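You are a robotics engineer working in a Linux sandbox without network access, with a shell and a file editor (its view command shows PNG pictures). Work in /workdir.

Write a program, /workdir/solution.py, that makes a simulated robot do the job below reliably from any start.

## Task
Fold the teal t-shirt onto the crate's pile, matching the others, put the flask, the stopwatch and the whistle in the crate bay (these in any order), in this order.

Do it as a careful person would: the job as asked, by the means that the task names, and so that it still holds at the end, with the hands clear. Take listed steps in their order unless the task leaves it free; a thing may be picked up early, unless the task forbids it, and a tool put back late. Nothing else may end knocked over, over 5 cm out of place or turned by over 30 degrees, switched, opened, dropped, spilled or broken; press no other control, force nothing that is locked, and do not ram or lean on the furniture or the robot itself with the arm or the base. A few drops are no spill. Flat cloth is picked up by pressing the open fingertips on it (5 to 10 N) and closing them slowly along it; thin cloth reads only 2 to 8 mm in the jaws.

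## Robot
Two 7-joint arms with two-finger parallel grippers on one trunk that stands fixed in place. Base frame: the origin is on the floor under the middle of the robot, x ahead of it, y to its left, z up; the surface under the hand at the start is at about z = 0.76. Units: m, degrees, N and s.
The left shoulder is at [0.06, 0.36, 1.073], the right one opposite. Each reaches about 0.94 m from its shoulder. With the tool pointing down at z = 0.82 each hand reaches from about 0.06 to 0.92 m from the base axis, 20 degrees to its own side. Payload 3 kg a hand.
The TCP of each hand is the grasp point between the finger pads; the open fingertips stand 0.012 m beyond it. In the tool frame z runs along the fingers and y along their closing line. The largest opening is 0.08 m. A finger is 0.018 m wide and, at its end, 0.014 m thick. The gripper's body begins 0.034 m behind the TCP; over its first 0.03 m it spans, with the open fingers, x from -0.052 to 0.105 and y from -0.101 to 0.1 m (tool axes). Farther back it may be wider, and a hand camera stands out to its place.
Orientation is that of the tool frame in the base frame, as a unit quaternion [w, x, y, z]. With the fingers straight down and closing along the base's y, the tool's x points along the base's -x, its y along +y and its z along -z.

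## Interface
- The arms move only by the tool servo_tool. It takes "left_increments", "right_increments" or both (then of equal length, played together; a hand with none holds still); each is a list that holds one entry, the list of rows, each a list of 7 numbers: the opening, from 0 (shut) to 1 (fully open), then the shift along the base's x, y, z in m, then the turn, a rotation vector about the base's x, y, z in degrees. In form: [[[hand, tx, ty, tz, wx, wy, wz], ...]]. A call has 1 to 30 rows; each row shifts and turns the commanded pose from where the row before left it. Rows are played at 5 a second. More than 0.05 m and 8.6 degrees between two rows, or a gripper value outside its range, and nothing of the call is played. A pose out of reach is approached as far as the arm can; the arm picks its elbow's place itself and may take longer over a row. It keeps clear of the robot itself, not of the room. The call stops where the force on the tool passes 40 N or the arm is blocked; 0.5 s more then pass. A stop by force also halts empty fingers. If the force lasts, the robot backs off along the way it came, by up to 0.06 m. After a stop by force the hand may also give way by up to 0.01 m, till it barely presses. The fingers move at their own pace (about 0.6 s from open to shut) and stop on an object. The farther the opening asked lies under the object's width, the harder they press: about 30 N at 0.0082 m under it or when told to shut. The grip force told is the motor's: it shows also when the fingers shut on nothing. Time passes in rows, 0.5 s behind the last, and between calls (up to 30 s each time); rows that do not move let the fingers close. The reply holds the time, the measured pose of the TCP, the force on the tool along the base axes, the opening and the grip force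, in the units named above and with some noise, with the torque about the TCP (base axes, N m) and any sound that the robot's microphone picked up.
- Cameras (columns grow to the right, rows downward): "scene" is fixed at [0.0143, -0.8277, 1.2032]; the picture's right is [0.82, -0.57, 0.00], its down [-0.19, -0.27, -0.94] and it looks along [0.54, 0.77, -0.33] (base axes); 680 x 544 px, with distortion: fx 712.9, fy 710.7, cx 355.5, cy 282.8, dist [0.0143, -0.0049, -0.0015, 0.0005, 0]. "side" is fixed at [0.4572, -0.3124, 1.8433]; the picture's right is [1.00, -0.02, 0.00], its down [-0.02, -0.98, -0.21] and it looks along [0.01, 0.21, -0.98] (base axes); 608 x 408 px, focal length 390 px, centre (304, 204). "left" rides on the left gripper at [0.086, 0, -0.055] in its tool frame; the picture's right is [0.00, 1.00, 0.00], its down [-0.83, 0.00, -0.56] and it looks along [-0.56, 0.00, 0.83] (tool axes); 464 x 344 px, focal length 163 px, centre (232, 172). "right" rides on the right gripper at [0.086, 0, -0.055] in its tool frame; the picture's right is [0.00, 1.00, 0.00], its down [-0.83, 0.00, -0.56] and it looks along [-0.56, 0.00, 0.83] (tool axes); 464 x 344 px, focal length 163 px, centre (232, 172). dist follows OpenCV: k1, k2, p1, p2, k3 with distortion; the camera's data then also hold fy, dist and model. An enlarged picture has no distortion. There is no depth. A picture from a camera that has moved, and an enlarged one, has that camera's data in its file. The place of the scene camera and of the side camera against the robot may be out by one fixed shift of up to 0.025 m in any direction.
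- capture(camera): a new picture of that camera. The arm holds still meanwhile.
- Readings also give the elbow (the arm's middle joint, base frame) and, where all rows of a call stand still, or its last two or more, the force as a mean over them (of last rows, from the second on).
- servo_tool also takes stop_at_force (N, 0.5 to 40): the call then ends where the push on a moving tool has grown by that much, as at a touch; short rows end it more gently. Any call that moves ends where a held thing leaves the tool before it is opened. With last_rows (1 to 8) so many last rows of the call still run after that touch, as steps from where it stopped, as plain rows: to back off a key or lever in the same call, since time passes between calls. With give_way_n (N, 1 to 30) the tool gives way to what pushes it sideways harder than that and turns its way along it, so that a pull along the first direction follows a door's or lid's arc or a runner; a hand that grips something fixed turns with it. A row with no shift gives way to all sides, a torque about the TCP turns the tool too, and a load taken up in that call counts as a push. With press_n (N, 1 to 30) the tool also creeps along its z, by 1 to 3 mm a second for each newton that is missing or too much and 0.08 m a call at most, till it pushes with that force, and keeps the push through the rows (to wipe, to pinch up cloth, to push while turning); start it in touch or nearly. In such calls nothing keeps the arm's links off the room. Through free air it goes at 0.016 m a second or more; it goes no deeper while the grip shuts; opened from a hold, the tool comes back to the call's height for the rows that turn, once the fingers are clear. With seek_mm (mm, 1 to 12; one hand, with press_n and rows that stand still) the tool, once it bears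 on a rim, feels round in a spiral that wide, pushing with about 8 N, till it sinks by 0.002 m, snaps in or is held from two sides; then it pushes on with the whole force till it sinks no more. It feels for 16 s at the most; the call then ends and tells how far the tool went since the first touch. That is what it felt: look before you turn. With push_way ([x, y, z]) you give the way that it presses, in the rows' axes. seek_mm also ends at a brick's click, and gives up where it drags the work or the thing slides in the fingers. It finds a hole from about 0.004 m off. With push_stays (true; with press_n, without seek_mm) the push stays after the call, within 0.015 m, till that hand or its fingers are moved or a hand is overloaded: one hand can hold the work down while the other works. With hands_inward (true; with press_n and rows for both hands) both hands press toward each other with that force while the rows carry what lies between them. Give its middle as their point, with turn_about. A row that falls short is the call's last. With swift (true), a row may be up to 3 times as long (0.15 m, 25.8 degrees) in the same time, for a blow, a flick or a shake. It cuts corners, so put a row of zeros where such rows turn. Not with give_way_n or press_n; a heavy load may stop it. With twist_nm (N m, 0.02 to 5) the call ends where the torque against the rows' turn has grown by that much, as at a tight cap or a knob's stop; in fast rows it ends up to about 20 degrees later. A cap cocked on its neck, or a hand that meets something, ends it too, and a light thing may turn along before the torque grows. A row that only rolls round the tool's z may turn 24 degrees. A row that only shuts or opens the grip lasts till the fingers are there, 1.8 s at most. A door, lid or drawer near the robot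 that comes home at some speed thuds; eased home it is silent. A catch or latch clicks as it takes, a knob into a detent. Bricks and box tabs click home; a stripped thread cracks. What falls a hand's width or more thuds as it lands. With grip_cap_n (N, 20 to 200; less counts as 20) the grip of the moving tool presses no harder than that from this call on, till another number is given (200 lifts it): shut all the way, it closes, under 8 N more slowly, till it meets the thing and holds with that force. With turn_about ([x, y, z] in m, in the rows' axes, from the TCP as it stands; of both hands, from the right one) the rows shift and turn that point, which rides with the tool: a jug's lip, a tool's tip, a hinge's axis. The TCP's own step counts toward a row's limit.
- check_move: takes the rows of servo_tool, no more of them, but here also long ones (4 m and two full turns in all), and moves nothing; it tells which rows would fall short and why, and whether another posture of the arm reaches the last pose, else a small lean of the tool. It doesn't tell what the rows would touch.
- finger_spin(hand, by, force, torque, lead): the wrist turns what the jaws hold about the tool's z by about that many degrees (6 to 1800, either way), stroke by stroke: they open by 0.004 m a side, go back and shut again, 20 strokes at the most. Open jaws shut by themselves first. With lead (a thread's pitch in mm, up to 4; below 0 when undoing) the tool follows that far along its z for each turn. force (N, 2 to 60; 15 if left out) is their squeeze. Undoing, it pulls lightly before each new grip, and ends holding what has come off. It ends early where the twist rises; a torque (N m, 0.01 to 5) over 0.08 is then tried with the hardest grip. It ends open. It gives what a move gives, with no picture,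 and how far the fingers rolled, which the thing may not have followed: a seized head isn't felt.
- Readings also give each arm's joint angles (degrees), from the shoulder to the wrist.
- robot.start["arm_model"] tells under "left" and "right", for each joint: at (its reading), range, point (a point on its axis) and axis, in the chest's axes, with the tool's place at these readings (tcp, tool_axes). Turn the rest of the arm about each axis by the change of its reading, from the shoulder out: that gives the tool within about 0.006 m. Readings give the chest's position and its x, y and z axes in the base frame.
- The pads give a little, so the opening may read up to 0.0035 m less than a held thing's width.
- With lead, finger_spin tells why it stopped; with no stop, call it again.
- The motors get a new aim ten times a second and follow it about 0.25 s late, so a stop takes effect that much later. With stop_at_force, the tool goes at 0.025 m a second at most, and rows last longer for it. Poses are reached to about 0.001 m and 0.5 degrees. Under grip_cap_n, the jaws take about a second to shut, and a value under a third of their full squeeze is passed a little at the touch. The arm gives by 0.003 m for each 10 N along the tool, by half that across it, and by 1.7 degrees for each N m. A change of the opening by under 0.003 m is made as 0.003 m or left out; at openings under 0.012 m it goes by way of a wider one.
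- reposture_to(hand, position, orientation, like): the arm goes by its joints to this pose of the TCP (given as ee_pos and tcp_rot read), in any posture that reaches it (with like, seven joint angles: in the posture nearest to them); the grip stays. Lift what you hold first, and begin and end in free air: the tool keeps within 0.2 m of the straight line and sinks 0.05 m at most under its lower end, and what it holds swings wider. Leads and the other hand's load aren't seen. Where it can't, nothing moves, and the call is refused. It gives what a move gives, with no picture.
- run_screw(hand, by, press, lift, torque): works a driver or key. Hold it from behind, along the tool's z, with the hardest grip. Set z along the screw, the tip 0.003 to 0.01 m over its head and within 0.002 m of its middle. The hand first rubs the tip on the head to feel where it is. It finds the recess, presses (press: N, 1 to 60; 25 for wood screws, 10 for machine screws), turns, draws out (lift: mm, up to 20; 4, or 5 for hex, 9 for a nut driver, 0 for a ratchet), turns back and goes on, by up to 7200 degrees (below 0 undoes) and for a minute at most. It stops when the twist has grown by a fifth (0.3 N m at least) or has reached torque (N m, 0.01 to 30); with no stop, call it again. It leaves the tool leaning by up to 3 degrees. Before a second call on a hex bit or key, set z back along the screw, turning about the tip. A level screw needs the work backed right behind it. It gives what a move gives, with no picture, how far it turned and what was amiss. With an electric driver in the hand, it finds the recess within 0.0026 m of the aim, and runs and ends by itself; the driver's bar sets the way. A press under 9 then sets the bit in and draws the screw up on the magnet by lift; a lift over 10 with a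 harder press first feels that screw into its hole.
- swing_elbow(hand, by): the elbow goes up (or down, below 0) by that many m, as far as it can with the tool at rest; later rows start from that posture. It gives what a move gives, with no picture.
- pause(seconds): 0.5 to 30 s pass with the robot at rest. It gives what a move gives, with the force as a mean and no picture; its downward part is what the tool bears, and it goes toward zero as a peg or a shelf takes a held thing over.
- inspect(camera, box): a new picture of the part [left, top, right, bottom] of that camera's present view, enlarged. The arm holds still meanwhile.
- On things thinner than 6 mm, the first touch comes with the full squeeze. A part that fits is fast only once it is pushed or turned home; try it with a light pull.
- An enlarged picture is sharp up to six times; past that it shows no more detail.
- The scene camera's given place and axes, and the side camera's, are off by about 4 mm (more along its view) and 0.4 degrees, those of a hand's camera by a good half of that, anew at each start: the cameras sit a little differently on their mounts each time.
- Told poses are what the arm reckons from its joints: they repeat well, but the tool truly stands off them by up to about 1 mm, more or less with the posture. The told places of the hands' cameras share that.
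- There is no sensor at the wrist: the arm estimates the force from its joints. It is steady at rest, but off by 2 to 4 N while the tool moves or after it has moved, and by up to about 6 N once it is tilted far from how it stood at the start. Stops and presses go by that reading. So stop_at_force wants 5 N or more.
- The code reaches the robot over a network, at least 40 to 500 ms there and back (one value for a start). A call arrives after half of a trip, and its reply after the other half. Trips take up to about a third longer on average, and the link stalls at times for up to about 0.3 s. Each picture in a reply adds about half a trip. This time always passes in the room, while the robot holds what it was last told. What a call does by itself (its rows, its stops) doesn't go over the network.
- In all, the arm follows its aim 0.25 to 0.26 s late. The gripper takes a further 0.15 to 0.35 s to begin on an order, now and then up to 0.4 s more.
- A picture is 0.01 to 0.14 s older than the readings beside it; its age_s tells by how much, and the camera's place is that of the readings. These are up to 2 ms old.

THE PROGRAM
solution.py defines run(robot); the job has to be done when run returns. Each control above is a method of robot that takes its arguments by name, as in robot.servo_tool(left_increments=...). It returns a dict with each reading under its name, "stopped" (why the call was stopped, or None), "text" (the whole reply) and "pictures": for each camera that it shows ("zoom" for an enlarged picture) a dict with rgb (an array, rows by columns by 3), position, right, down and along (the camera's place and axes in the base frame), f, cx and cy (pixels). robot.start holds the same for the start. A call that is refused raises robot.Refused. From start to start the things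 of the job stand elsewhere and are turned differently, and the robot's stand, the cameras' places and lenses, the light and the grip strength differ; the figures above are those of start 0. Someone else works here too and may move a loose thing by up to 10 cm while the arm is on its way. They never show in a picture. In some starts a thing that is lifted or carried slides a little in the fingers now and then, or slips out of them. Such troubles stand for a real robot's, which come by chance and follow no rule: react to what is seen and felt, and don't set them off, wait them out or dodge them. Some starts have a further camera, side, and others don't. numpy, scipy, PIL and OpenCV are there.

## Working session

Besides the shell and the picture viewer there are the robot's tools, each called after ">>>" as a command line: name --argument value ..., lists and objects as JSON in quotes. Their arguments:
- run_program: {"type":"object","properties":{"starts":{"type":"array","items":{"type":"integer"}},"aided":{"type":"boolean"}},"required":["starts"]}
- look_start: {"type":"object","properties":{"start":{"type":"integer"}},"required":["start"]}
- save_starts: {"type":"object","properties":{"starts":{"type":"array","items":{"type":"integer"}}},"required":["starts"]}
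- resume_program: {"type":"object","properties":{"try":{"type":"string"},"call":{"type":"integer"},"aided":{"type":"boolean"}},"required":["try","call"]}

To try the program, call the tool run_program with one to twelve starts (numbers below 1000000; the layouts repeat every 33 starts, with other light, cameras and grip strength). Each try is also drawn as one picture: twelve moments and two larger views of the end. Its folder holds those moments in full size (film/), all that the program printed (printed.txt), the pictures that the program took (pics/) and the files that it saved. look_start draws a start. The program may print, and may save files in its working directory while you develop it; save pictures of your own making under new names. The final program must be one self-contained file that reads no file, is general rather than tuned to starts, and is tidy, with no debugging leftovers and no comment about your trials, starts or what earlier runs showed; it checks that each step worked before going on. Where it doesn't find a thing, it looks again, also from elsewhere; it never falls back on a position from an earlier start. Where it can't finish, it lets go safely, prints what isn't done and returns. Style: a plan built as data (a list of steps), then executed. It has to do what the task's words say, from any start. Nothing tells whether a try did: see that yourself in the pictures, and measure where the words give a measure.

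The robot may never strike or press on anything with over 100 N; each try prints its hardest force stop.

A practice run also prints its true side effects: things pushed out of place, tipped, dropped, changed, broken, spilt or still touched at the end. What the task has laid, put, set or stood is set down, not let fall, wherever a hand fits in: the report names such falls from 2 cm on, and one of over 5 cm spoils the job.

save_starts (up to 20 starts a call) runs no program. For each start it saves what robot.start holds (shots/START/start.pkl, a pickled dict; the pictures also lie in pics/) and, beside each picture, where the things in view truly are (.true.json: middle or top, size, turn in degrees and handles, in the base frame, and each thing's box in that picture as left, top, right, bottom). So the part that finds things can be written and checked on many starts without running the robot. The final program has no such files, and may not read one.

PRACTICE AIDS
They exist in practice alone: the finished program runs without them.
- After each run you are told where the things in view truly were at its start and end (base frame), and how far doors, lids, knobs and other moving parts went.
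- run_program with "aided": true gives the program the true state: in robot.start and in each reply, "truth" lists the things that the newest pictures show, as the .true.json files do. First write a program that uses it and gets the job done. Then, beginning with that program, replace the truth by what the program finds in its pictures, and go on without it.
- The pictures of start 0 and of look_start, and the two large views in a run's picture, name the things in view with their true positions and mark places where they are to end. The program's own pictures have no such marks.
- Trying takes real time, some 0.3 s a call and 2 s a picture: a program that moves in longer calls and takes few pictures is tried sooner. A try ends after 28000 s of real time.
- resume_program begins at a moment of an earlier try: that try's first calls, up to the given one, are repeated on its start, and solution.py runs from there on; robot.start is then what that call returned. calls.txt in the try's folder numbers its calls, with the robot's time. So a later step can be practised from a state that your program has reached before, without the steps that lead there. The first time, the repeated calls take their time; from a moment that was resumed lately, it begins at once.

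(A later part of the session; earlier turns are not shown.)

```bash
cd /workdir && cat src/b_vision.py && cat src/d_gear.py
```

```text
class Frame:
    """A frame on the table: x leads away from the robot's side, y to the left."""

    def __init__(self, origin, yaw):
        self.origin, self.yaw = np.array(origin[:2], float), float(yaw)
        self.x, self.y = direction(yaw), direction(yaw + 90)

    def world(self, x, y):
        return self.origin + np.multiply.outer(x, self.x) + np.multiply.outer(y, self.y)

    def local(self, xy):
        d = np.asarray(xy, float)[..., :2] - self.origin
        return np.stack([d @ self.x, d @ self.y], -1)

    def moved(self, x, y, turn=0.0):
        return Frame(self.world(x, y), self.yaw + turn)


class View:
    """A picture of a hand camera, taken with the fingers open."""

    def __init__(self, picture, wood=None):
        self.camera = picture
        self.rgb = cv2.GaussianBlur(picture['rgb'].astype(np.float32), (0, 0), 0.6) + 1.0
        rows, columns = np.indices(self.rgb.shape[:2]) + 0.5
        across, down = (columns - picture['cx']) / picture['f'], (rows - picture['cy']) / picture['f']
        self.clear = (down < 0.24) | ((abs(across) < 0.33) & (down < 0.8))
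        self.light = np.log(self.rgb.mean(-1))
        self.channels = r, g, b = np.moveaxis(self.rgb, -1, 0)
        woody = self.clear & (r > 1.1 * b) & (g > 0.75 * r) & (g < 1.05 * r) & (r >= np.median(r))
        self.wood = np.median(self.rgb[woody if woody.any() else self.clear], 0) if wood is None else wood

    def pixel(self, xy, z):
        c = self.camera
        d = np.concatenate([xy, np.broadcast_to(z, xy.shape[:-1])[..., None]], -1) - c['position']
        depth = np.maximum(d @ c['along'], 1e-3)
        return np.stack([c['cx'] + c['f'] * (d @ c['right']) / depth, c['cy'] + c['f'] * (d @ c['down']) / depth], -1) - 0.5

    def sample(self, image, xy, z, outside=0.0):
        """The image's values at these points of the level z."""
        at = self.pixel(xy, z)
        return ndimage.map_coordinates(image.astype(np.float32), [at[..., 1], at[..., 0]], order=1, cval=outside)

    def teal(self):
        r, g, b = self.channels
        return ((g + b) / 2 - r > 0.08 * (g + b) + 3) & (b < 1.3 * g + 4) & (b > 0.7 * g) & self.clear

    def orange(self):
        r, g, b = self.channels
        return (r / g > 1.5 * self.wood[0] / self.wood[1]) & (r > 2.2 * b) & (r > 0.3 * self.wood[0]) & self.clear

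    def yellow(self, most_blue):
        r, g, b = self.channels / self.wood[:, None, None]
        return (g > 0.7 * r) & (g < 1.1 * r) & (b < most_blue * g) & (g > 0.5) & self.clear

    def white(self, least_blue):
        r, _, b = self.channels / self.wood[:, None, None]
        return (b > least_blue) & (b > 1.15 * r) & self.clear

    def patches(self, mask, z, centre, radius, cell=0.002, least=2):
        """The patches of a mask on the level z near a place, largest first, each as an array of points."""
        steps = np.arange(-radius, radius, cell)
        grid = centre + np.stack(np.meshgrid(steps, steps, indexing='ij'), -1)
        level = ndimage.binary_fill_holes(self.sample(mask, grid, z) > 0.5)
        labels, count = ndimage.label(ndimage.binary_opening(level, iterations=least))
        return sorted((grid[labels == k + 1] for k in range(count)), key=len, reverse=True)


def rectangle(points):
    """Frame at the middle of the smallest rectangle round the points, and that rectangle's sides."""
    centre, sides, angle = cv2.minAreaRect(points.astype(np.float32))
    return Frame(centre, angle), np.array(sides)


def rim_score(view, frame, shifts):
    """How well the crate's light rim shows if its bay lies at the frame, moved by each of the shifts."""
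    near, far, side = -0.053, 0.341, 0.137
    lines = [((near, -side), (near, side), BAY_RIM), ((-near, -side), (-near, side), BAY_RIM), ((far, -side), (far, side), LOW_RIM)]
    for y in (-side, side):
        lines += [((near, y), (-near, y), BAY_RIM), ((0.08, y), (far, y), LOW_RIM)]
    total = []
    for a, b, z in lines:
        a, b = frame.world(*a), frame.world(*b)
        points = np.linspace(a, b, int(np.linalg.norm(b - a) / 0.012)) + shifts[:, None]
        aside = 0.0055 * direction(heading(b - a) + 90)
        on, left, right = (view.sample(view.light, points + k * aside, z, np.nan) for k in (0, 1, -1))
        total.append(np.nan_to_num(np.clip(on - (left + right) / 2, -0.2, 0.2)))
    return np.concatenate(total, 1).mean(1)


def fit_crate(view, guess):
    """The bay's frame near a guess, and its score."""
    for span, step, turns in ((0.036, 0.004, range(-9, 10, 3)), (0.005, 0.001, np.arange(-2, 2.1, 0.5))):
        steps = np.arange(-span, span + 1e-6, step)
        shifts = np.stack(np.meshgrid(steps, steps), -1).reshape(-1, 2)
        frames = [guess.moved(0.15, 0, turn).moved(-0.15, 0) for turn in turns]
        scores = np.array([rim_score(view, frame, shifts) for frame in frames])
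        i, k = np.unravel_index(scores.argmax(), scores.shape)
        guess = Frame(frames[i].origin + shifts[k], frames[i].yaw)
    return guess, scores.max()


def find_crate(view, centre, radius, known=None):
    """The bay's frame and its score, from the teal patches that could be the pile; None if no rim shows."""
    guesses = [known] if known else []
    for patch in view.patches(view.teal(), PILE_TOP, centre, radius, 0.004)[:4]:
        if 0.03 < len(patch) * 0.004 ** 2 < 0.1:
            frame = rectangle(patch)[0]
            guesses += [frame.moved(0, 0, turn).moved(-PILE_AHEAD, 0) for turn in (0, 90, 180, 270)]
    fits = [fit_crate(view, g) for g in guesses if g.x @ (g.origin - [0.06, 0.0]) > 0]
    best = max(fits, key=lambda fit: fit[1], default=(None, 0.0))
    return (Frame(best[0].origin, wrap(best[0].yaw)), best[1]) if best[1] > 0.075 else None


def find_table_edge(view, bay):
    """A frame on the table's near edge, in front of the bay."""
    along, out, best = np.linspace(-0.4, 0.3, 70), np.arange(-0.34, -0.07, 0.002), (0.0, None)
    for turn in np.arange(-8, 8.1, 0.5):
        frame = bay.moved(0, 0, turn)
        grid = frame.world(*np.meshgrid(out, along, indexing='ij'))
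        colours = np.stack([view.sample(np.log(view.rgb[..., k]), grid, TABLE, np.nan) for k in range(3)], -1)
        step = np.percentile(np.nan_to_num(np.linalg.norm(colours[4:] - colours[:-4], axis=-1)), [35, 50, 65], axis=1).mean(0)
        strong = np.flatnonzero(step > 0.6 * step.max())
        inner = strong[strong > strong.max() - 5]
        if step[inner].max() > best[0]:
            best = step[inner].max(), frame.moved(np.average(out[2:-2][inner], weights=step[inner]), 0)
    return best[1] if best[0] > 0.1 else None


def flask_overlap(view, orange, xy, foot):
    """Share of the orange pixels round an upright flask at xy that its body would explain, and the reverse."""
    ring = direction(np.arange(0, 360, 15)).T
    shapes = [np.concatenate([view.pixel(xy + radius * ring, foot + z) for z in levels])
              for radius, levels in ((0.025, (0.0, 0.108)), (0.021, (0.116, FLASK_HEIGHT)))]
    corner = np.maximum(shapes[0].min(0) - 15, 0).astype(int)
    seen = orange[corner[1]:int(max(shapes[0][:, 1].max(), 0)) + 15, corner[0]:int(max(shapes[0][:, 0].max(), 0)) + 15]
    if not seen.any():
        return 0.0
    drawn = np.zeros(seen.shape, np.uint8)
    for shape, value in zip(shapes, (255, 0)):
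        cv2.fillConvexPoly(drawn, cv2.convexHull(np.int32((shape - corner) * 16)), value, cv2.LINE_AA, 4)
    both = (drawn / 255.0)[seen].sum()
    return both / (drawn.sum() / 255.0 + seen.sum() - both)


def find_flask(view, centre, radius):
    """Place of the upright flask; being round, it has no direction."""
    orange, best = ndimage.binary_closing(view.orange(), iterations=2), (0.42, None)
    for patch in view.patches(orange, BOARD + 0.05, centre, radius + 0.05, least=1)[:4]:
        xy = patch.mean(0)
        for span in (0.03, 0.008, 0.002):
            steps = np.linspace(-span, span, 7)
            score, x, y = max((flask_overlap(view, orange, xy + [x, y], BOARD), x, y) for x in steps for y in steps)
            xy = xy + [x, y]
        if score > best[0]:
            best = score, (xy, None)
    return best[1]


def find_stopwatch(view, centre, radius):
    """Middle of the stopwatch's white face, and the direction of its crown."""
    masks = (view.white(blue) for blue in (1.22, 0.95, 1.4))
    for patch in (p for mask in masks for p in view.patches(mask, BOARD + 0.017, centre, radius + 0.03, 0.001, 4)):
        frame, sides = rectangle(patch)
        if 0.04 < sides.min() and sides.max() < 0.064 and 0.7 < len(patch) * 1e-6 / sides.prod() < 0.9:
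            xy, ways = patch.mean(0), direction(np.arange(0, 360, 4)).T
            ring = xy + np.multiply.outer([0.031, 0.033], ways)
            blue = view.sample(np.log(view.rgb[..., 2] / view.rgb[..., 0]), ring, BOARD + 0.01).mean(0)
            grey = np.maximum(blue - ndimage.median_filter(blue, 15, mode='wrap'), 0) ** 2
            return xy, heading(grey @ ways)
    return None


def find_whistle(view, centre, radius):
    """Middle of the whistle's barrel, and the direction of its mouthpiece."""
    cloth = ndimage.binary_fill_holes(view.teal())
    masks = (view.yellow(blue) for blue in (0.62, 0.56, 0.68, 0.5))
    for patch in (p for mask in masks for p in view.patches(mask, BOARD + 0.013, centre, radius + 0.03, 0.001)):
        frame, sides = rectangle(patch)
        if 0.013 < sides.min() < 0.034 and 0.032 < sides.max() < 0.06 and view.sample(cloth, patch, BOARD).mean() < 0.5:
            crowd = (np.linalg.norm(patch[:, None] - patch, axis=-1) < 0.011).sum(1)
            barrel = patch[crowd >= 0.95 * crowd.max()].mean(0)
            along = np.linalg.svd(patch - patch.mean(0), full_matrices=False)[2][0]
            return barrel, heading(along * np.sign(along @ (frame.origin - barrel)))
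    return None


class Outline:
    """The shirt as seen from above: points in the frame of the table's edge."""

    def __init__(self, points, printed):
        self.points, self.printed = points, printed
        (self.near, self.right), (self.far, self.left) = np.percentile(points, [0.2, 99.8], axis=0)
        self.middle = points.mean(0)

    def sides(self, x, band=0.01):
        """Its left and right edge at x."""
        ys = self.points[abs(self.points[:, 0] - np.clip(x, self.near, self.far)) < band, 1]
        return np.percentile(ys, [99.7, 0.3])

    def ends(self, y, band=0.008):
        """Its near and far edge at y."""
        xs = self.points[abs(self.points[:, 1] - np.clip(y, self.right, self.left)) < band, 0]
        return np.percentile(xs, [0.3, 99.7])

    def tip(self, way):
        """Its outermost point in a direction."""
        out = self.points @ unit(way)
        return self.points[out > out.max() - 0.004].mean(0)

    def sleeve_ends(self):
        """In the heap: the sleeve that sticks out at the near left, and the one that peeps out from under the far side."""
        tip = self.tip((-0.72, 0.69))
        frame = Frame(tip, heading(self.middle - tip))
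        across = frame.moved(0, 0, -15)
        points = across.local(self.points)
        end = np.percentile(points[abs(points[:, 1]) < 0.008, 0], 99.7)
        return frame.world(0.023, 0.014), across.world(end - 0.009, 0.0)


def find_shirt(view, edge, bay, centre, z):
    """Outline of the largest teal thing on the table outside the crate; centre is given in the edge's frame."""
    steps = np.arange(-0.42, 0.42, 0.002)
    grid = centre + np.stack(np.meshgrid(steps, steps, indexing='ij'), -1)
    world = edge.world(grid[..., 0], grid[..., 1])
    free = (grid[..., 0] > -0.004) & ((abs(bay.local(world) - [0.144, 0.0]) - [0.2, 0.14]).max(-1) > 0.012)
    teal = (view.sample(view.teal(), world, z) > 0.5) & free
    whole = ndimage.binary_fill_holes(ndimage.binary_closing(teal, iterations=3))
    labels = ndimage.label(ndimage.binary_opening(whole, iterations=2))[0]
    light, green = (view.sample(view.rgb[..., k], world, z) for k in (0, 1))
    sizes = np.bincount(labels[teal & (green > 1.45 * light)], minlength=2)[1:]
    if sizes.max() * 0.002 ** 2 < 0.008:
        return None
    shirt = labels == sizes.argmax() + 1
    return Outline(grid[shirt], grid[ndimage.binary_erosion(shirt, iterations=6) & (light > 2.5 * np.median(light[shirt]) + 10)])


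GEAR = {
    'flask': dict(find=find_flask, width=(0.036, 0.056), opening=1.0, radius=0.026, slot=0.1, hold=0.108),
    'stopwatch': dict(find=find_stopwatch, width=(0.044, 0.058), opening=0.9, radius=0.034, slot=-0.033, hold=0.015),
    'whistle': dict(find=find_whistle, width=(0.011, 0.028), opening=0.55, radius=0.034, slot=-0.089, hold=0.015),
}


class Gear(Room):
    """Puts the small things in the crate's bay."""

    def in_bay(self, xy):
        return bool((abs(self.bay.local(xy)) < [0.05, 0.134]).all())

    def spot(self, name, view, hand, centre, radius):
        """Place and direction of a thing, taken from an enlarged picture where that shows it."""
        find = GEAR[name]['find']
        rough = find(view, centre, radius)
        near = self.close_up(hand, view, rough[0] if rough else centre, BOARD + 0.02, 0.13 if rough else radius)
        return find(near, rough[0] if rough else centre, 0.04 if rough else radius) or rough

    def search(self, name):
        """Looks for a thing in front of the crate, then farther round it."""
        for x, y, z, radius in ((-0.08, 0.0, 1.1, 0.2), (-0.04, 0.15, 1.06, 0.2), (-0.04, -0.15, 1.06, 0.2), (0.0, 0.0, 1.2, 0.32),
                                (0.1, 0.3, 1.1, 0.25), (0.1, -0.3, 1.1, 0.25)):
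            centre = self.bay.world(x, y)
            hand = self.best_hand(centre, self.bay.origin)
            view = self.look(centre, hand, z)
            found = self.spot(name, view, hand, centre, radius)
            if found:
                others = {n: GEAR[n]['find'](view, centre, radius) for n in GEAR if n != name}
                return found, {n: f[0] for n, f in others.items() if f}
        raise Trouble('the %s was not found' % name)

    def grasp_yaw(self, name, hand, xy, way, others):
        """The turn of the hand that grips the thing rightly and leaves the most room round fingers and body."""
        def room(yaw):
            frame = Frame(xy, yaw)
            fingers = frame.world(*np.meshgrid([-0.01, 0.01], np.array([-1, 1]) * (0.04 * GEAR[name]['opening'] + 0.016)))
            gaps = [(abs(self.bay.local(fingers) - [0.144, 0.0]) - [0.2, 0.14]).max(-1).min()]
            for n, place in others.items():
                tall = n == 'flask'
                outline = body(pose(xy, 0.0, yaw))[:, :2] if tall else fingers
                gaps.append(np.linalg.norm(outline - place, axis=-1).min() - GEAR[n]['radius'])
            return min(*gaps, 0.02) - 1e-5 * abs(wrap(yaw - self.bay.yaw))
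        offsets = {'flask': np.arange(0, 360, 15), 'whistle': (0, 180), 'stopwatch': (0, 15, -15, 30, -30, 180, 165, 195, 150, 210)}[name]
        yaws = [(self.bay.yaw if way is None else way) + o + 360 * k for o in offsets for k in (-2, -1, 0, 1)]
        yaws = [y for y in yaws if wrist_allows(hand, xy, y)]
        return max(yaws, key=lambda y: room(y) - 1e-5 * abs(y - self.bay.yaw))

    def touch_down(self, hand, lowest):
        """Lowers the hand till it, or what it holds, meets something, and eases off."""
        rows = [[self.aim[hand][6], 0, 0, -0.004, 0, 0, 0]] * min(max(int(np.ceil((self.place(hand)[2] - lowest) / 0.004)), 1), 28)
        self.send({hand: rows}, stop_at_force=7)
        self.aim[hand][:3] = self.place(hand)

    def pick(self, name, hand, xy, way, others):
        """Takes the thing up; gives the height of the grip over its foot, or None if it is not in the hand."""
        kind = GEAR[name]
        for _ in range(4):
            yaw = self.grasp_yaw(name, hand, xy, way, others)
            self.travel({hand: reach(hand, xy, BOARD + kind['hold'] + 0.1, yaw, 1.0)})
            found = self.spot(name, self.picture(hand), hand, xy, 0.13)
            if not found:
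                return None
            moved = np.linalg.norm(found[0] - xy)
            xy, way = found
            if moved < 0.015:
                break
        if way is not None:
            yaw = min((self.grasp_yaw(name, hand, xy, way, others) + 180 * k for k in (-2, -1, 0, 1, 2)), key=lambda y: abs(y - yaw))
        z = BOARD + kind['hold']
        above = [{hand: reach(hand, xy, z + rise, yaw, kind['opening'], True), 'step': 0.025, 'rows': 3} for rise in (0.05, 0.012 * (name != 'flask'))]
        if self.go(*above):
            return None
        if name != 'flask':
            self.touch_down(hand, TABLE + 0.008)
            self.go({hand: self.at(hand, z=self.aim[hand][2] + 0.002)})
        height = self.aim[hand][2]
        self.go({hand: self.at(hand, grip=0.0), 'rows': 4}, grip_cap_n=40)
        if self.holds(name, hand):
            self.go({hand: self.at(hand, z=height + 0.03), 'step': 0.015}, {hand: self.at(hand, z=height + 0.09)})
        return height if self.holds(name, hand) else None

    def holds(self, name, hand):
        low, high = GEAR[name]['width']
        return low < self.width(hand) < high

    def set_down(self, name, hand, height):
        """Lowers the thing in its slot; if it meets something on the way down, tries a little aside."""
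        slot, floor = GEAR[name]['slot'], BAY_FLOOR + GEAR[name]['hold']
        xy = self.bay.world(0.0, slot)
        yaws = [y for y in self.bay.yaw + np.array([0, -180, 180]) if wrist_allows(hand, xy, y)]
        yaw = yaws[0] if abs(yaws[0] - bearing(hand, xy)) < 100 else yaws[-1]
        over = max(height + 0.09, 0.95)
        self.go({hand: self.at(hand, z=over)}, {hand: reach(hand, xy, over, yaw), 'step': 0.035})
        for x, y in ((0.0, 0.0), (0.0, -0.006), (-0.01, 0.005), (0.01, -0.004), (0.0, -0.012)):
            if not self.holds(name, hand):
                break
            xy = self.bay.world(x, slot + y * np.sign(slot if name != 'stopwatch' else 1))
            self.go({hand: self.at(hand, z=max(self.aim[hand][2], floor + 0.06))}, {hand: reach(hand, xy, floor + 0.06, yaw, level=True), 'step': 0.025})
            self.touch_down(hand, floor - 0.02)
            if self.aim[hand][2] < floor + (0.02 if name == 'flask' else 0.009):
                break
        self.open_and_leave(hand)

    def open_and_leave(self, hand):
        grip = min((self.width(hand) + 0.008) / 0.08, 1.0)
        self.go({hand: self.at(hand, grip=grip), 'rows': 4})
        self.go({hand: self.at(hand, z=self.aim[hand][2] + 0.05), 'step': 0.02}, {hand: self.at(hand, z=max(self.aim[hand][2] + 0.06, 0.98))})

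    def stow(self, name):
        """Puts one thing in the bay, and looks that it lies there."""
        for _ in range(5):
            self.find_bay()
            (xy, way), others = self.search(name)
            if self.in_bay(xy):
                return
            hand = self.best_hand(xy, self.bay.world(0.0, GEAR[name]['slot']), self.bay.origin)
            height = self.pick(name, hand, xy, way, others)
            if height is None:
                self.open_and_leave(hand)
            else:
                self.set_down(name, hand, height)
        raise Trouble('the %s is not in the bay' % name)
```

```bash
cd /workdir && cat dev/wrap.py dev/f1.py dev/mk.sh dev/sheet.py dev/t_heap3.py dev/mock.py; ls; ls runs 2>/dev/null
```

```text
# ---- development wrapper: logging and pictures only
import os, time, pickle, traceback
T0 = time.time(); LOG = open('log.txt', 'w'); NOW = {'t': 0.0, 'n': 0}
START = os.getcwd().split('start')[-1].split('_')[0]
def log(*a): print('%5.0f %5.1f' % (time.time() - T0, NOW['t']), *a, file=LOG, flush=True)
def r3(v): return np.round(np.asarray(v, float), 3).tolist()
def ortho(pic, c, half, res, z, yaw):
    n = int(round(2 * half / res)); a = (np.arange(n) - n / 2) * res
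    A, Bb = np.meshgrid(-a, -a, indexing='ij'); cs, sn = np.cos(np.radians(yaw)), np.sin(np.radians(yaw))
    d = np.stack([c[0] + cs * A - sn * Bb, c[1] + sn * A + cs * Bb, np.full_like(A, z)], -1) - pic['position']
    w = np.maximum(d @ pic['along'], 1e-3)
    im = cv2.remap(np.ascontiguousarray(pic['rgb'][:, :, ::-1]), (pic['cx'] - .5 + pic['f'] * (d @ pic['right']) / w).astype('f4'), (pic['cy'] - .5 + pic['f'] * (d @ pic['down']) / w).astype('f4'), cv2.INTER_CUBIC)
    for g in np.arange(-.3, .31, .1):
        for k in np.arange(-.3, .31, .1): cv2.drawMarker(im, (int(n / 2 + g / res), int(n / 2 + k / res)), (0, 0, 255), cv2.MARKER_CROSS, 4)
    return im
def _wrap(cls, name, after=None, quiet=False):
    f = getattr(cls, name)
    def g(self, *a, **k):
        if not quiet: log('>', name, *[r3(v) if isinstance(v, (np.ndarray, float)) else v for v in a if not isinstance(v, (View, Frame, dict)) and not callable(v)])
        NOW.setdefault('stack', []).append(name)
        try: r = f(self, *a, **k)
        except Exception as e:
            log('  !', name, repr(e)); 
            if not isinstance(e, Trouble): log(traceback.format_exc())
            raise
        finally: NOW['stack'].pop()
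        if after: after(self, r, *a, **k)
        return r
    setattr(cls, name, g)
def _sent(s, st, rows, **o):
    NOW['t'] = s.reading['time_s']
    log('   ', len(next(iter(rows.values()))), st or '', *['%s %s w%.4f f%s j3 %.0f' % (h[0], r3(s.place(h)), s.width(h), s.reading[h + '_force'], s.reading[h + '_joint angles'][2]) for h in rows])
def _went(s, st, *legs, **o):
    if st: log('STOPPED', st, {h: [round(float(slack(h, l[h])), 3) for l in legs if h in l] for h in HANDS}, [l[:200] for l in s.reading['text'].split('\n') if not l.startswith(('left_', 'right_', 'chest', 'time_s', 'truth', 'left joints', 'right joints'))][:2])
def _looked(s, v, xy, *a, **k):
    tag = (NOW['stack'] or ['top'])[-1] if (NOW['stack'] or ['top'])[-1] != 'see' else NOW['stack'][-2]
    NOW['n'] += 1; cloth = 'see' in NOW['stack']
    pickle.dump({'pic': v.camera, 'xy': xy, 'bay': s.bay and (s.bay.origin, s.bay.yaw), 'edge': s.edge and (s.edge.origin, s.edge.yaw)}, open('%02d_%s.pkl' % (NOW['n'], tag), 'wb'))
    half = 0.36 if cloth else 0.26
    im = ortho(v.camera, xy, half, half / 240, 0.765 if cloth else 0.8, s.bay.yaw if s.bay else 0)
    cv2.putText(im, '%s %s' % (START, tag), (4, 22), 0, 0.8, (0, 0, 255), 2); cv2.imwrite('v%02d_%s.png' % (NOW['n'], tag), im)
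_u = Room.untwist
def _untwist(s, h):
    j = s.reading[h + '_joint angles']; t = s.reading['time_s']; _u(s, h)
    if s.reading['time_s'] != t: log('untwist', h, j, '->', s.reading[h + '_joint angles'], 'dur %.1f' % (s.reading['time_s'] - t), s.reading['stopped'])
    elif abs(j[2]) > 18 and s.aim[h][2] > 0.95: log('untwist refused', h, j)
Room.untwist = _untwist
_wrap(Arms, 'send', _sent, True); _wrap(Room, 'go', _went, True); _wrap(Room, 'look', _looked, True)
_wrap(Arms, 'pinch', lambda s, r, hands, *a, **k: log('PINCH', *['%s w%.4f z%.4f lean%s yaw%.0f' % (h, s.width(h), s.place(h)[2], s.aim[h][4:6].round(), s.aim[h][3]) for h in hands]), True)
_wrap(Room, 'survey', lambda s, r: log('bay', r3(s.bay.origin), r3(s.bay.yaw), 'edge', r3(s.bay.local(s.edge.origin)), r3(s.edge.yaw)))
_wrap(Room, 'find_bay', lambda s, r: log('bay', r3(s.bay.origin), r3(s.bay.yaw)))
_wrap(Gear, 'spot', lambda s, r, n, *a: log('spot', n, r and (r3(r[0]), r[1] and round(r[1]))), True)
for n in ('stow', 'search', 'set_down'): _wrap(Gear, n)
_wrap(Gear, 'pick', lambda s, r, *a: log('picked', r))
for n in ('take_sleeves', 'spread_front_up', 'spread_front_down', 'bring_back', 'fold_sides', 'tuck', 'hitch', 'fold_in_half', 'folding_place'):
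    _wrap(Shirt, n, lambda s, r, *a, n=n, **k: r is not None and log('=', n, r))
for n in ('crate_shift', 'push_piece', 'slide_crate', 'draw_crate', 'return_crate', 'lay_on_pile'):
    _wrap(Job, n, lambda s, r, *a, n=n, **k: r is not None and log('=', n, r))
_wrap(Cloth, 'fold_over')
def _seen(s, o, *a, **k):
    log('SEEN x', r3([o.near, o.far]), 'y', r3([o.left, o.right]), 'sides', [np.round(o.sides(x) * 1000).astype(int).tolist() for x in np.linspace(o.near + 0.03, o.far - 0.03, 5)], 'print', len(o.printed), r3(o.printed.mean(0)) if len(o.printed) else '')
_wrap(Cloth, 'see', _seen, True)
def play(j, steps):
    for text, f, *a in steps:
        try: getattr(j, f.__name__)(*a)
        except Exception as e:
            log('FAILED', text, repr(e), traceback.format_exc()); print('failed', text); return
def run(robot):
    play(Job(robot), PLAN)
#!/bin/sh
cd /workdir; cat src/[a-g]_*.py dev/wrap.py "$@" > solution.py; python3 -c "import ast;ast.parse(open('solution.py').read())"
import sys,glob,cv2,numpy as np
# python3 dev/sheet.py RUN width skip-words starts...
run,w,skip=sys.argv[1],int(sys.argv[2]),sys.argv[3].split(',')
rows=[]
for s in sys.argv[4:]:
    fs=[f for f in sorted(glob.glob(f'/workdir/runs/{run}_start{s}/v*.png')) if not any(k and k in f.split('/')[-1] for k in skip)]
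    rows.append([cv2.resize(cv2.imread(f),(w,w),interpolation=cv2.INTER_AREA) for f in fs])
n=max(map(len,rows)); out=np.zeros((w*len(rows),w*n,3),np.uint8)
for i,r in enumerate(rows):
    for j,im in enumerate(r): out[i*w:(i+1)*w,j*w:(j+1)*w]=im
cv2.imwrite('/workdir/tmp/a.png',out)
src=open('dev/t_heap2.py').read(); exec(src[:src.index('for name,pic,bay,oc in cases')])
for name,pic,bay,oc in cases:
    edge=bay.moved(-0.185,0); oc=edge.local(oc); v=View(pic); o=find_shirt(v,edge,bay,oc.mean(0),0.765); l,r=o.sleeve_ends()
    W=edge.world(*o.points.T); R,G,B=[v.sample(v.rgb[...,k],W,0.765) for k in range(3)]
    print('%-18s'%name,'left',((l-oc[1])*1000).round(),'right-aided',((r-oc[0]-[0.01,-0.01])*1000).round(),'g/r',np.percentile(G/R,[10,50]).round(2),'cam',(edge.local(pic['position'])-o.middle).round(2))
import sys,os,glob,pickle
os.makedirs('/workdir/tmp/m_start21',exist_ok=True); os.chdir('/workdir/tmp/m_start21')
exec(open('/workdir/solution.py').read())
class R:
    class Refused(Exception): pass
    def __init__(s):
        s.p={'left':np.array([.54,.25,1.1]),'right':np.array([.52,-.19,1.13])}; s.R={h:DOWN.copy() for h in HANDS}; s.w={h:.08 for h in HANDS}; s.t=0; s.start=s.read()
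    def read(s):
        d={'time_s':s.t,'stopped':None,'text':''}
        for h in HANDS:
            q=Rotation.from_matrix(s.R[h]).as_quat(); d.update({h+'_ee_pos':s.p[h].tolist(),h+'_tcp_rot':[q[3],*q[:3]],h+'_width':s.w[h],h+'_force':[0,0,0],h+'_joint angles':[0]*7})
        return d
    def servo_tool(s,**k):
        n=set()
        for h in HANDS:
            for r in k.get(h+'_increments',[[]])[0]:
                assert np.linalg.norm(r[1:4])<=.05 and np.linalg.norm(r[4:])<=8.6 and 0<=r[0]<=1
                s.p[h]=s.p[h]+r[1:4]; s.R[h]=Rotation.from_rotvec(r[4:],degrees=True).as_matrix()@s.R[h]; s.w[h]=max(r[0]*.08,.004)
            if h+'_increments' in k: n.add(len(k[h+'_increments'][0]))
        assert len(n)==1 and max(n)<=30, n
        s.t+=max(n)*.2+.6; return s.read()
    def capture(s,camera): return {'pictures':{camera:s.pic}}
r=R(); j=Job(r); j.bay=Frame((.736,.26),0); j.edge=j.bay.moved(-.185,0)
P=lambda t: pickle.load(open(glob.glob('/workdir/runs/009_start21/*_%s.pkl'%t)[0],'rb'))['pic']
seq=[pickle.load(open('/workdir/runs/004_start1/05_right.pkl','rb'))['pic']]+[P(t) for t in 'c1 c2 hems sleeves sleeves sleeves sleeves hitch halved shifted shifted shifted'.split()]
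def picture(self,h):
    r.pic=seq.pop(0) if len(seq)>1 else seq[0]; return View(r.pic)
Job.picture=picture; Job.find_bay=lambda s: log('bay',s.bay.origin,s.bay.yaw)
_f=Job.follow
def follow(s,legs,**o):
    for l in legs:
        for h in HANDS:
            if h in l and slack(h,l[h])<0: log('   SHORT',h,r3(l[h]),round(slack(h,l[h]),3))
    return _f(s,legs,**o)
Job.follow=follow
play(j,PLAN[1:7])
dev
pics
runs
shots
solution.py
src
start0
tmp
tools_sheet.py
003_start0
004_start1
004_start12
004_start14
004_start2
004_start25
004_start27
004_start28
004_start3
004_start5
004_start6
004_start8
004_start9
005_start11
005_start18
005_start29
005_start32
005_start8
005_start9
006_start11
006_start18
006_start23
006_start29
006_start32
006_start9
007_start1
007_start16
007_start21
007_start30
007_start8
007_start9
008_start8
009_start1
009_start13
009_start16
009_start21
009_start30
009_start8
010_start8
011_start13
012_start1
012_start2
012_start27
012_start29
012_start5
012_start6
013_start1
013_start16
013_start26
013_start27
013_start29
013_start8
```

```bash
cd /workdir && python3 dev/sheet.py 013 260 survey,find_bay,search 1 16 26 8 && python3 dev/t_heap3.py 2>&1 | tail -25; grep -n "def take_sleeves" -A25 dev/e5.py | head -5; sed -n 1,200p dev/e5.py | head -120
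```

```text
start1/05_right    left [-9.  2.] right-aided [  3. -13.] g/r [1.72 2.25] cam [-0.03  0.1 ]
start1/06_zright   left [-11.   2.] right-aided [  6. -14.] g/r [1.79 2.37] cam [-0.03  0.1 ]
start14/05_right   left [-7. -2.] right-aided [  7. -22.] g/r [1.57 2.01] cam [0.07 0.19]
start14/06_zright  left [31.  1.] right-aided [-2.  9.] g/r [1.65 2.11] cam [0.06 0.19]
start25/05_right   left [-7. -6.] right-aided [  6. -24.] g/r [1.59 2.04] cam [0.05 0.21]
start25/06_zright  left [10. -0.] right-aided [-1. 25.] g/r [1.67 2.11] cam [0.05 0.2 ]
start27/05_right   left [-7. -1.] right-aided [  8. -18.] g/r [1.57 2.  ] cam [0.06 0.16]
start27/06_zright  left [15.  3.] right-aided [  0. -13.] g/r [1.59 2.08] cam [0.05 0.17]
start28/05_right   left [-9.  2.] right-aided [  4. -13.] g/r [1.63 2.09] cam [0.06 0.1 ]
start28/06_zright  left [10.  4.] right-aided [  2. -12.] g/r [1.63 2.15] cam [0.05 0.1 ]
start3/05_right    left [-7.  1.] right-aided [  2. -15.] g/r [1.65 2.17] cam [-0.    0.12]
start3/06_zright   left [-8.  2.] right-aided [  4. -16.] g/r [1.72 2.23] cam [-0.    0.12]
start5/05_right    left [-0.  3.] right-aided [13. -8.] g/r [1.78 2.39] cam [-0.03  0.09]
start5/06_zright   left [-2.  4.] right-aided [13. -8.] g/r [1.75 2.3 ] cam [-0.03  0.1 ]
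start6/05_right    left [-4.  1.] right-aided [  8. -10.] g/r [1.65 2.12] cam [0.01 0.1 ]
start6/06_zright   left [-4.  1.] right-aided [  8. -11.] g/r [1.65 2.13] cam [0.  0.1]
013/1              left [-7.  2.] right-aided [ 5. -8.] g/r [1.79 2.24] cam [-0.08  0.05]
013/16             left [-8. -1.] right-aided [ 4. -4.] g/r [1.7  2.16] cam [-0.02  0.02]
013/8              left [-5. -0.] right-aided [ 6. -9.] g/r [1.69 2.27] cam [0.01 0.06]
013/26             left [-6. -1.] right-aided [  3. -12.] g/r [1.62 2.16] cam [0.05 0.15]
013/27             left [-4. -1.] right-aided [ 6. -8.] g/r [1.62 2.15] cam [0.04 0.11]
013/29             left [-5. -1.] right-aided [  6. -17.] g/r [1.67 2.24] cam [0.03 0.15]
def duo(x, half, floor=TABLE):
    return lambda bx, by, z, **k: {'left': reach('left', x.W(bx, by + half), z, -90, lean=-12 * x.ey, floor=floor), 'right': reach('right', x.W(bx, by - half), z, 90, lean=12 * x.ey, floor=floor), **k}
def limit(two, by, z, hi=0.4): return max([b for b in np.arange(-0.17, hi, 0.005) if min(slack(h, two(b, by, z)[h]) for h in HANDS) >= 0] or [-1])
def grab_pair(x, l, r, op=0.5, z=0.783, push=8):
    x.go([{'left': pose(x.W(l[0], l[1] + 0.07), 0.98, -90, grip=op), 'right': pose(x.W(r[0], r[1] - 0.07), 0.98, 90, grip=op)}])
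    x.grab({'left': (x.W(*l), -90, x.ex, -12 * x.ey), 'right': (x.W(*r), 90, x.ex, 12 * x.ey)}, op, z=z, push=push)
def near_edge(Q, by): return Q[abs(Q[:, 1] - by) < 0.008, 0].min()
def hitch(x, mid, by):
    a = -0.15; two = duo(x, 0.088); grab_pair(x, (a, mid + 0.088), (a, mid - 0.088))
    x.go([two(a + 0.02, mid, 0.81, step=0.03), two(a + 0.6 * by, mid, 0.83, step=0.03), two(a + by, mid, 0.80, step=0.03)]); x.let_go(HANDS)
def half_fold(x, mid, hem):
    two = duo(x, 0.088); l, r = [(max(near_edge(x.Q, mid + s * 0.088) + 0.008, -0.168), mid + s * 0.088) for s in (1, -1)]
    grab_pair(x, l, r); end = min(hem - 0.03, limit(two, mid, 0.80)); sh = end - 0.415; fold = end - 0.21; x.log('half', l, r, sh, end)
    x.go([two(sh, mid, 0.83, step=0.03), two(sh + 0.04, mid, 0.89, step=0.035), two(fold - 0.07, mid, 0.95, step=0.035), two(fold + 0.02, mid, 0.96, step=0.035), two(end - 0.05, mid, 0.875, step=0.035), two(end, mid, 0.80, step=0.03)])
    x.let_go(HANDS); return fold
def fold_edge(x):
    Q = x.Q; band = Q[Q[:, 0] < np.percentile(Q[:, 0], 0.5) + 0.04]; lo, hi = np.percentile(band[:, 1], [0.5, 99.5]); mid = (lo + hi) / 2
    half = max(0.085, (hi - lo) / 2 - 0.02); l, r = [(near_edge(Q, mid + s * half) + 0.008, mid + s * half) for s in (1, -1)]
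    x.log('fold edge', hi - lo, l, r); grab_pair(x, l, r, 0.6, 0.785, 9); return (l[0] + r[0]) / 2, mid, half
def lay(x, two, b0, mid, near, by, base, travel):
    far = min(limit(two, by, base + 0.25), near + 0.235); x.log('lay far', far, 'want', near + 0.235)
    x.go([two(b0 + 0.02, mid, 0.86, step=0.03), two(b0 + 0.08, mid, 0.97, step=0.03), two(b0 + 0.1, mid, travel), two(far, by, travel, step=0.03), two(far, by, base + 0.24, step=0.02),
          two(far - 0.015, by, base + 0.205, step=0.015), two(near + 0.06, by, base + 0.08, step=0.025), two(near + 0.008, by, base + 0.028, step=0.02)])
    x.let_go(HANDS)
def shift_piece(x, to, how):
    Q = x.Q; mid = np.percentile(Q[:, 1], [2, 98]).mean(); bx = np.percentile(Q[:, 0], [2, 98]).mean(); d = to - mid
    if how == 'relay':
        b0, mid, half = fold_edge(x); two = duo(x, half); lay(x, two, b0, mid, max(-0.175, min(b0, limit(two, to, 1.0) - 0.235)), to, 0.76, 1.02)
    elif how == 'press':
        a = x.W(bx, mid - 0.07); away(x, 'left'); x.go([{'right': pose(a, 0.86, 90, grip=1)}, {'right': pose(a, 0.79, 90, grip=1), 'step': 0.03}])
        x.send({'right': [[1, 0, 0, 0, 0, 0, 0]] * 4 + [[1, *(d / 12 * x.ey), 0, 0, 0, 0]] * 12}, press_n=4); x.aim['right'][:3] = x.place('right'); x.go([{'right': x.at('right', z=0.88)}])
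    else:
        a = x.W(bx, edge_at(Q, bx, -1) + 0.008); away(x, 'left'); x.grab({'right': (a, 0, x.ey)}, 0.7, 0.785, 9)
        x.go([{'right': pose(a + d * x.ey, 0.785, 0), 'step': 0.02}]); x.let_go(['right'])
def crate_plan(x):
    two = duo(x, 0.085, 0.82); board = x.B(np.array(x.T['gear board']['centre'])); past = board[1] - 0.13 - 0.14 - 0.02
    for dy in np.arange(0, -0.185, -0.02):
        if limit(two, dy, 1.05) >= 0.31: return 0.0, dy
    if limit(two, -0.18, 1.05) >= 0.28: return -0.015, -0.18
    return max(-0.13, min(0, limit(two, past, 1.05) - 0.315)), past
def slide(x, path):
    h = 'left'; away(x, 'right'); ln = 10 * x.ex; P = lambda d, z, g: pose(x.W(-0.015 + d[0], 0.137 + d[1]), z, -180, ln, g)
    x.go([{h: x.at(h, z=max(1.0, x.aim[h][2]))}, {h: P(path[0], 1.0, 0.4)}, {h: P(path[0], 0.803, 0.4), 'step': 0.035}]); x.go([{h: x.at(h, grip=0), 'rows': 3}])
    x.go([{h: P(d, 0.803, 0), 'step': 0.018} for d in path[1:]]); x.let_go([h], 0.4, 0.2)
    x.take(x.robot.capture(camera=h)); c = x.T['squad crate']; x.log('crate', x.B(np.array(c['centre'])) - [0.144, 0], c['yaw'], 'want', path[-1])
def run(robot):
    x = X(robot); s = start_no(); x.cy = -0.445
    try:
        c1(x); two = hem_hang(x)
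        most = max(b for b in np.arange(0, 0.305, 0.005) if slack('left', two(b, 0.805)['left']) >= 0); x.log('most', most)
        if most < 0.28: x.go([two(-0.23, 1.25), two(-0.2, 0.95), two(-0.1, 0.85), two(most, 0.805)])
        else: x.go([two(-0.17, 1.25), two(-0.16, 1.2), two(0.1, 0.97), two(most, 0.795)])
        x.let_go(HANDS); Q = see(x, 'c2')
        hem = np.percentile(Q[:, 0], 99.5); mid = (edge_at(Q, hem - 0.06, 1) + edge_at(Q, hem - 0.06, -1)) / 2; top = hem - 0.478; x.log('hem', hem, 'mid', mid, 'top', top)
        for sgn in (1, -1): mirror_fold(x, hem - 0.035, sgn, mid, 0.108)
        see(x, 'hems')
        for sgn in (1, -1): mirror_fold(x, max(top + 0.15, -0.158), sgn, mid)
        see(x, 'sleeves')
        if top + 0.03 < -0.175:
            hitch(x, mid, -0.16 - top); Q = see(x, 'hitch')
            for sgn in (1, -1): mirror_fold(x, -0.16 + 0.1, sgn, mid, 0.11)
            see(x, 'tucked')
        fold = half_fold(x, mid, hem); see(x, 'halved', x.W(fold + 0.12, mid))
        dx, dy = crate_plan(x); x.log('crate plan', dx, dy); to = dy - 0.14 - 0.02 - 0.11
        if to < mid - 0.012:
            shift_piece(x, to, {1: 'relay', 21: 'press', 16: 'drag', 13: 'press'}.get(s, 'press')); see(x, 'shifted', x.W(fold + 0.1, to))
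        path = [(0, 0), (0, dy), (dx, dy)]
        if dy: slide(x, path)
        pile = x.B(np.array(x.T['folded teal t-shirt']['centre'])); b0, mid, half = fold_edge(x)
        lay(x, duo(x, half, 0.82), b0, mid, pile[0] - 0.12, pile[1], 0.81, 1.08)
        if dy: slide(x, path[::-1])
        x.overview('pile', x.W(0.196, 0), 'left', half=0.24, zz=0.82)
    except Exception:
        import traceback; x.log(traceback.format_exc()); print('error')
```

View /workdir/tmp/a.png

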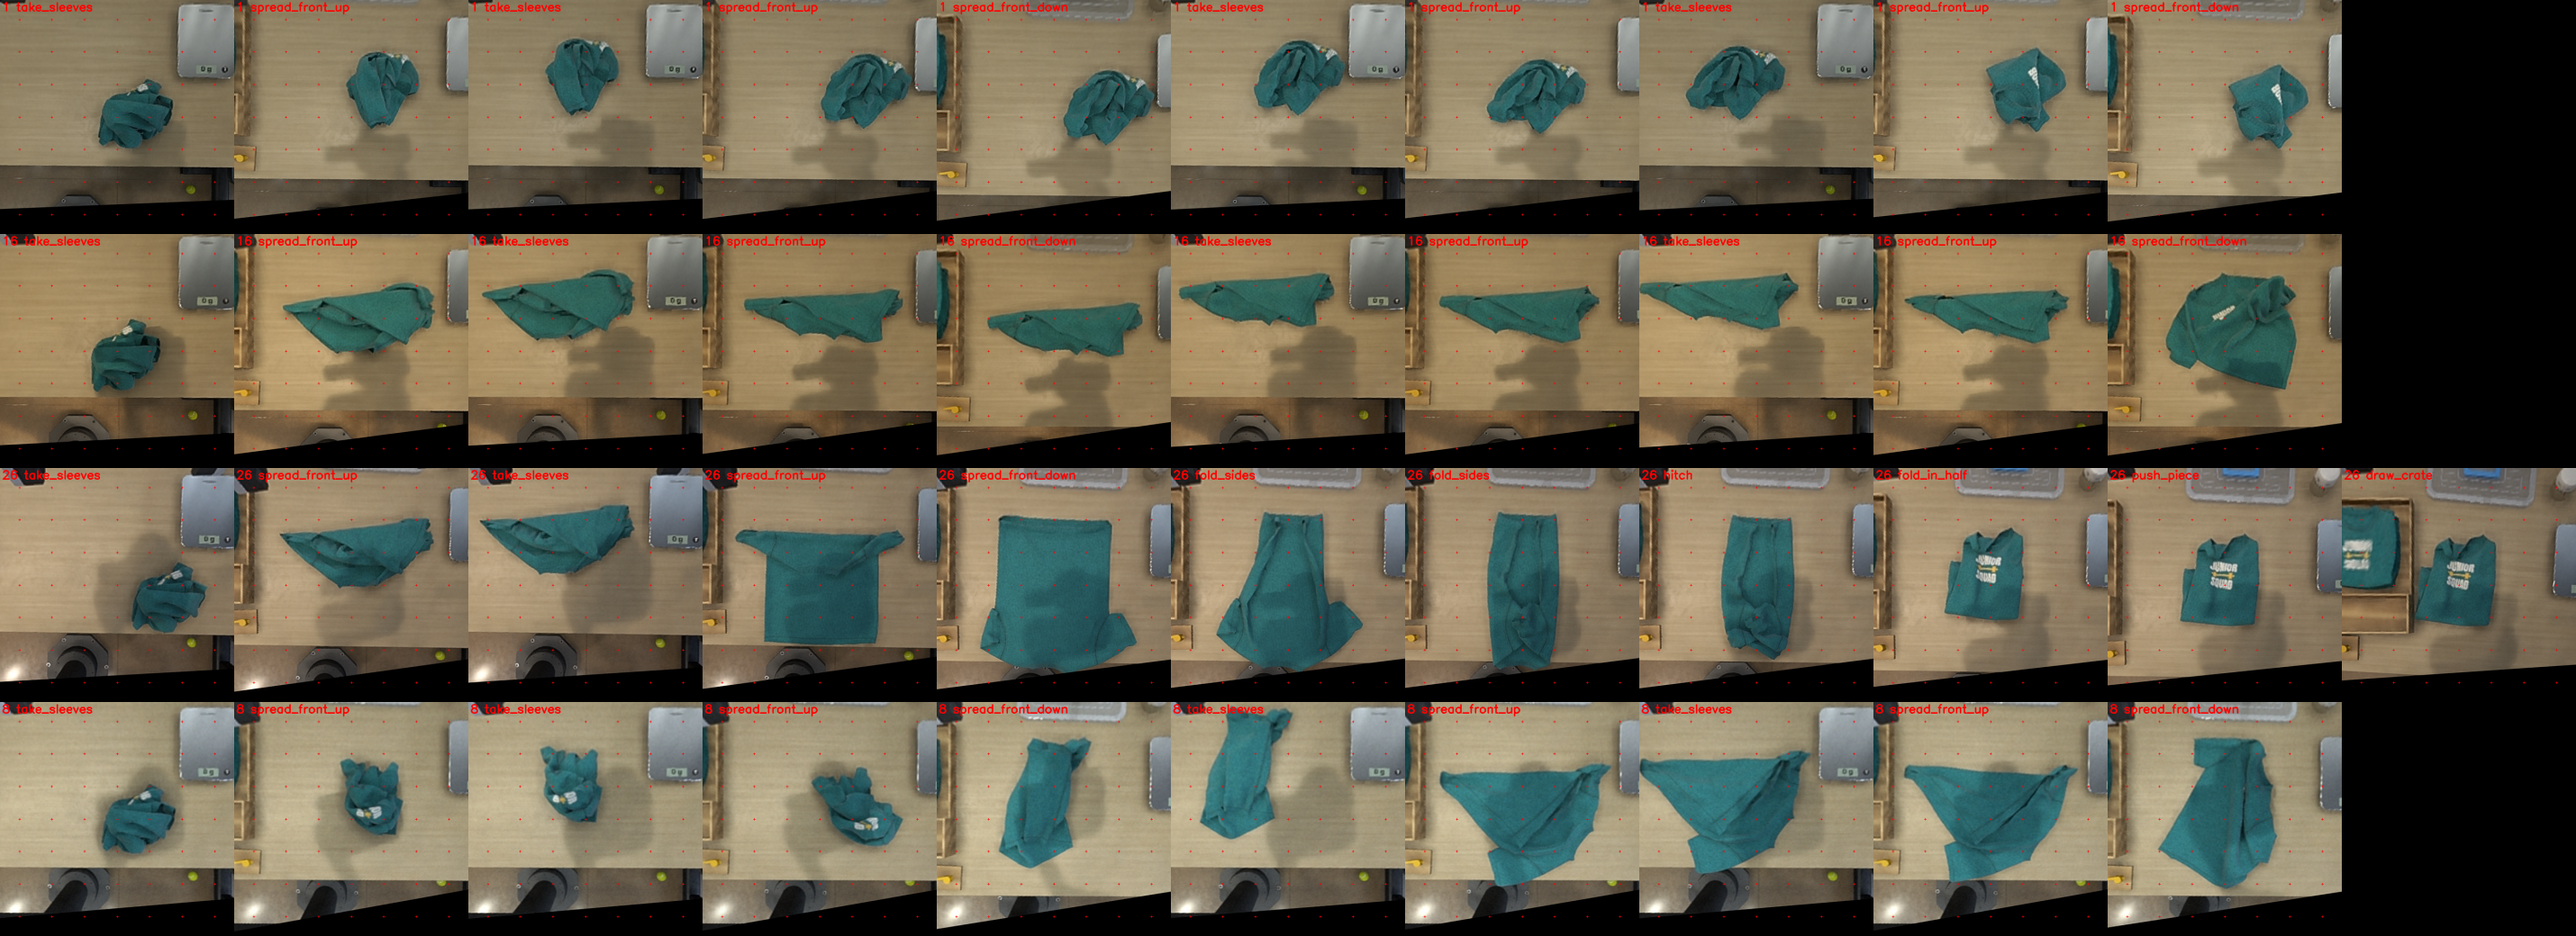

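```bash
cd /workdir && grep -n "def c1" -A16 dev/*.py | cut -c1-260 | head -60; grep -n "def grab" -A14 dev/base0.py | cut -c1-240
```

```text
dev/e1.py:2:def c1(x):
dev/e1.py-3-    oc, neck = x.shirt()
dev/e1.py-4-    a = oc[2] + [0.01, -0.01]
dev/e1.py-5-    x.follow([{'right': pose(a, 0.92, 90, 0, 0.6), 'left': pose(x.W(-0.1, -0.3), 1.02, -90, 0, 0.6)}])
dev/e1.py-6-    x.grab({'right': (a, 90)})
dev/e1.py-7-    shift = max(0.0, (x.W(0, -0.52) - oc[3])[1])
dev/e1.py-8-    if shift > 0.06:
dev/e1.py-9-        x.log('heap far right', shift)
dev/e1.py-10-    x.follow([{'right': x.at('right', y=a[1] - 0.08, z=0.86)}])
dev/e1.py-11-    x.take(x.robot.capture(camera='left')); oc, neck = x.shirt()
dev/e1.py-12-    x.grab({'left': (oc[3] + [-0.015, 0.005], -90)})
dev/e1.py-13-    two = lambda bx, z, half=0.225, **k: {'left': x.P('left', x.W(bx, CY + half), z, -90, 0), 'right': x.P('right', x.W(bx, CY - half), z, 90, 0), **k}
dev/e1.py-14-    x.follow([two(-0.05, 1.05, 0.17), two(-0.10, 1.17), two(-0.20, 1.13), two(-0.14, 0.92), two(0.0, 0.84), two(0.19, 0.82)])
dev/e1.py-15-    x.let_go(HANDS, 0.7)
dev/e1.py-16-    x.overview('c1', x.W(0.05, CY))
dev/e1.py-17-def hem_hang(x):
dev/e1.py-18-    oc, neck = x.shirt()
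--
dev/e2.py:7:def c1(x):
dev/e2.py-8-    oc, neck = x.shirt(); a = oc[2] + [0.01, -0.01]
dev/e2.py-9-    x.go([{'right': pose(a, 0.92, 90, 0, 0.6), 'left': pose(x.W(-0.1, -0.3), 1.02, -90, 0, 0.6)}])
dev/e2.py-10-    x.grab({'right': (a, 90)}, 0.6, 0.785)
dev/e2.py-11-    x.go([{'right': x.at('right', y=a[1] - 0.08, z=0.86)}])
dev/e2.py-12-    x.take(x.robot.capture(camera='left')); oc, neck = x.shirt()
dev/e2.py-13-    x.grab({'left': (oc[3] + [-0.015, 0.005], -90)}, 0.6, 0.785)
dev/e2.py-14-    two = pair(x, (-90, 90), 0.225)
dev/e2.py-15-    x.go([two(-0.05, 1.05, 0.17), two(-0.15, 1.13), two(-0.15, 1.06), two(-0.10, 0.97), two(0.03, 0.86), two(0.19, 0.82)])
dev/e2.py-16-    x.let_go(HANDS, 0.7); x.take(x.robot.capture(camera='right')); x.take(x.robot.capture(camera='side')); x.tell('c1')
dev/e2.py-17-def hem_hang(x, inset):
dev/e2.py-18-    oc, neck = x.shirt()
dev/e2.py-19-    l, r = (oc[0], oc[1]) if x.B(oc[0])[1] > x.B(oc[1])[1] else (oc[1], oc[0])
dev/e2.py-20-    u = unit(l - r); v = np.array([u[1], -u[0]])
dev/e2.py-21-    x.grab({'left': (l - 0.018 * u + inset * v, -90, v), 'right': (r + 0.018 * u + inset * v, 90, v)})
dev/e2.py-22-    two = pair(x, (-90, 90), np.linalg.norm(l - r) / 2 - 0.018)
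dev/e2.py-23-    x.go([two(-0.05, 1.0), two(-0.10, 1.29)])
--
dev/e3.py:8:def c1(x):
dev/e3.py-9-    oc, neck = x.shirt(); a = oc[2] + [0.01, -0.01]
dev/e3.py-10-    x.go([{'right': pose(a, 0.92, 90, grip=0.6), 'left': pose(x.W(-0.1, -0.3), 1.02, -90, grip=0.6)}])
dev/e3.py-11-    x.grab({'right': (a, 90)}, 0.6, 0.783)
dev/e3.py-12-    x.go([{'right': x.at('right', y=a[1] - 0.08, z=0.86)}])
dev/e3.py-13-    x.take(x.robot.capture(camera='left')); oc, neck = x.shirt(); d = oc[3] + [-0.015, 0.005]
dev/e3.py-14-    yaw = next((y for y in (-90, -80, -70, -60, -50, -200) if slack('left', reach('left', d, 0.775, y, level=True)) >= 0), -200)
dev/e3.py-15-    if yaw == -200: yaw = bearing('left', d) - 180
dev/e3.py-16-    x.grab({'left': (d, yaw)}, 0.6, 0.783)
dev/e3.py-17-    two = pair(x, 0.225)
dev/e3.py-18-    x.go([two(-0.1, 1.05, 0.17), two(-0.17, 1.13), two(-0.17, 1.04), two(-0.13, 0.94), two(0.0, 0.85), two(0.14, 0.82)])
dev/e3.py-19-    x.let_go(HANDS, 0.7); x.overview('c1', x.W(0.0, x.cy))
dev/e3.py-20-def hem_hang(x):
dev/e3.py-21-    oc, neck = x.shirt()
dev/e3.py-22-    l, r = (oc[0], oc[1]) if x.B(oc[0])[1] > x.B(oc[1])[1] else (oc[1], oc[0])
dev/e3.py-23-    u = unit(l - r); v = np.array([u[1], -u[0]])
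dev/e3.py-24-    x.go([{'right': pose(r, 0.98, 90, grip=0.5), 'left': pose(l, 0.98, -90, grip=0.5)}])
--
dev/e5a.py:8:def c1(x):
dev/e5a.py-9-    oc, neck = x.shirt(); a = oc[2] + [0.01, -0.01]
dev/e5a.py-10-    x.go([{'right': pose(a, 0.92, 90, grip=0.6), 'left': pose(x.W(-0.1, -0.3), 1.02, -90, grip=0.6)}])
dev/e5a.py-11-    x.grab({'right': (a, 90)}, 0.6, 0.783)
dev/e5a.py-12-    x.go([{'right': x.at('right', y=a[1] - 0.08, z=0.86)}])
dev/e5a.py-13-    x.take(x.robot.capture(camera='left')); oc, neck = x.shirt(); d = oc[3] + [-0.015, 0.005]
```

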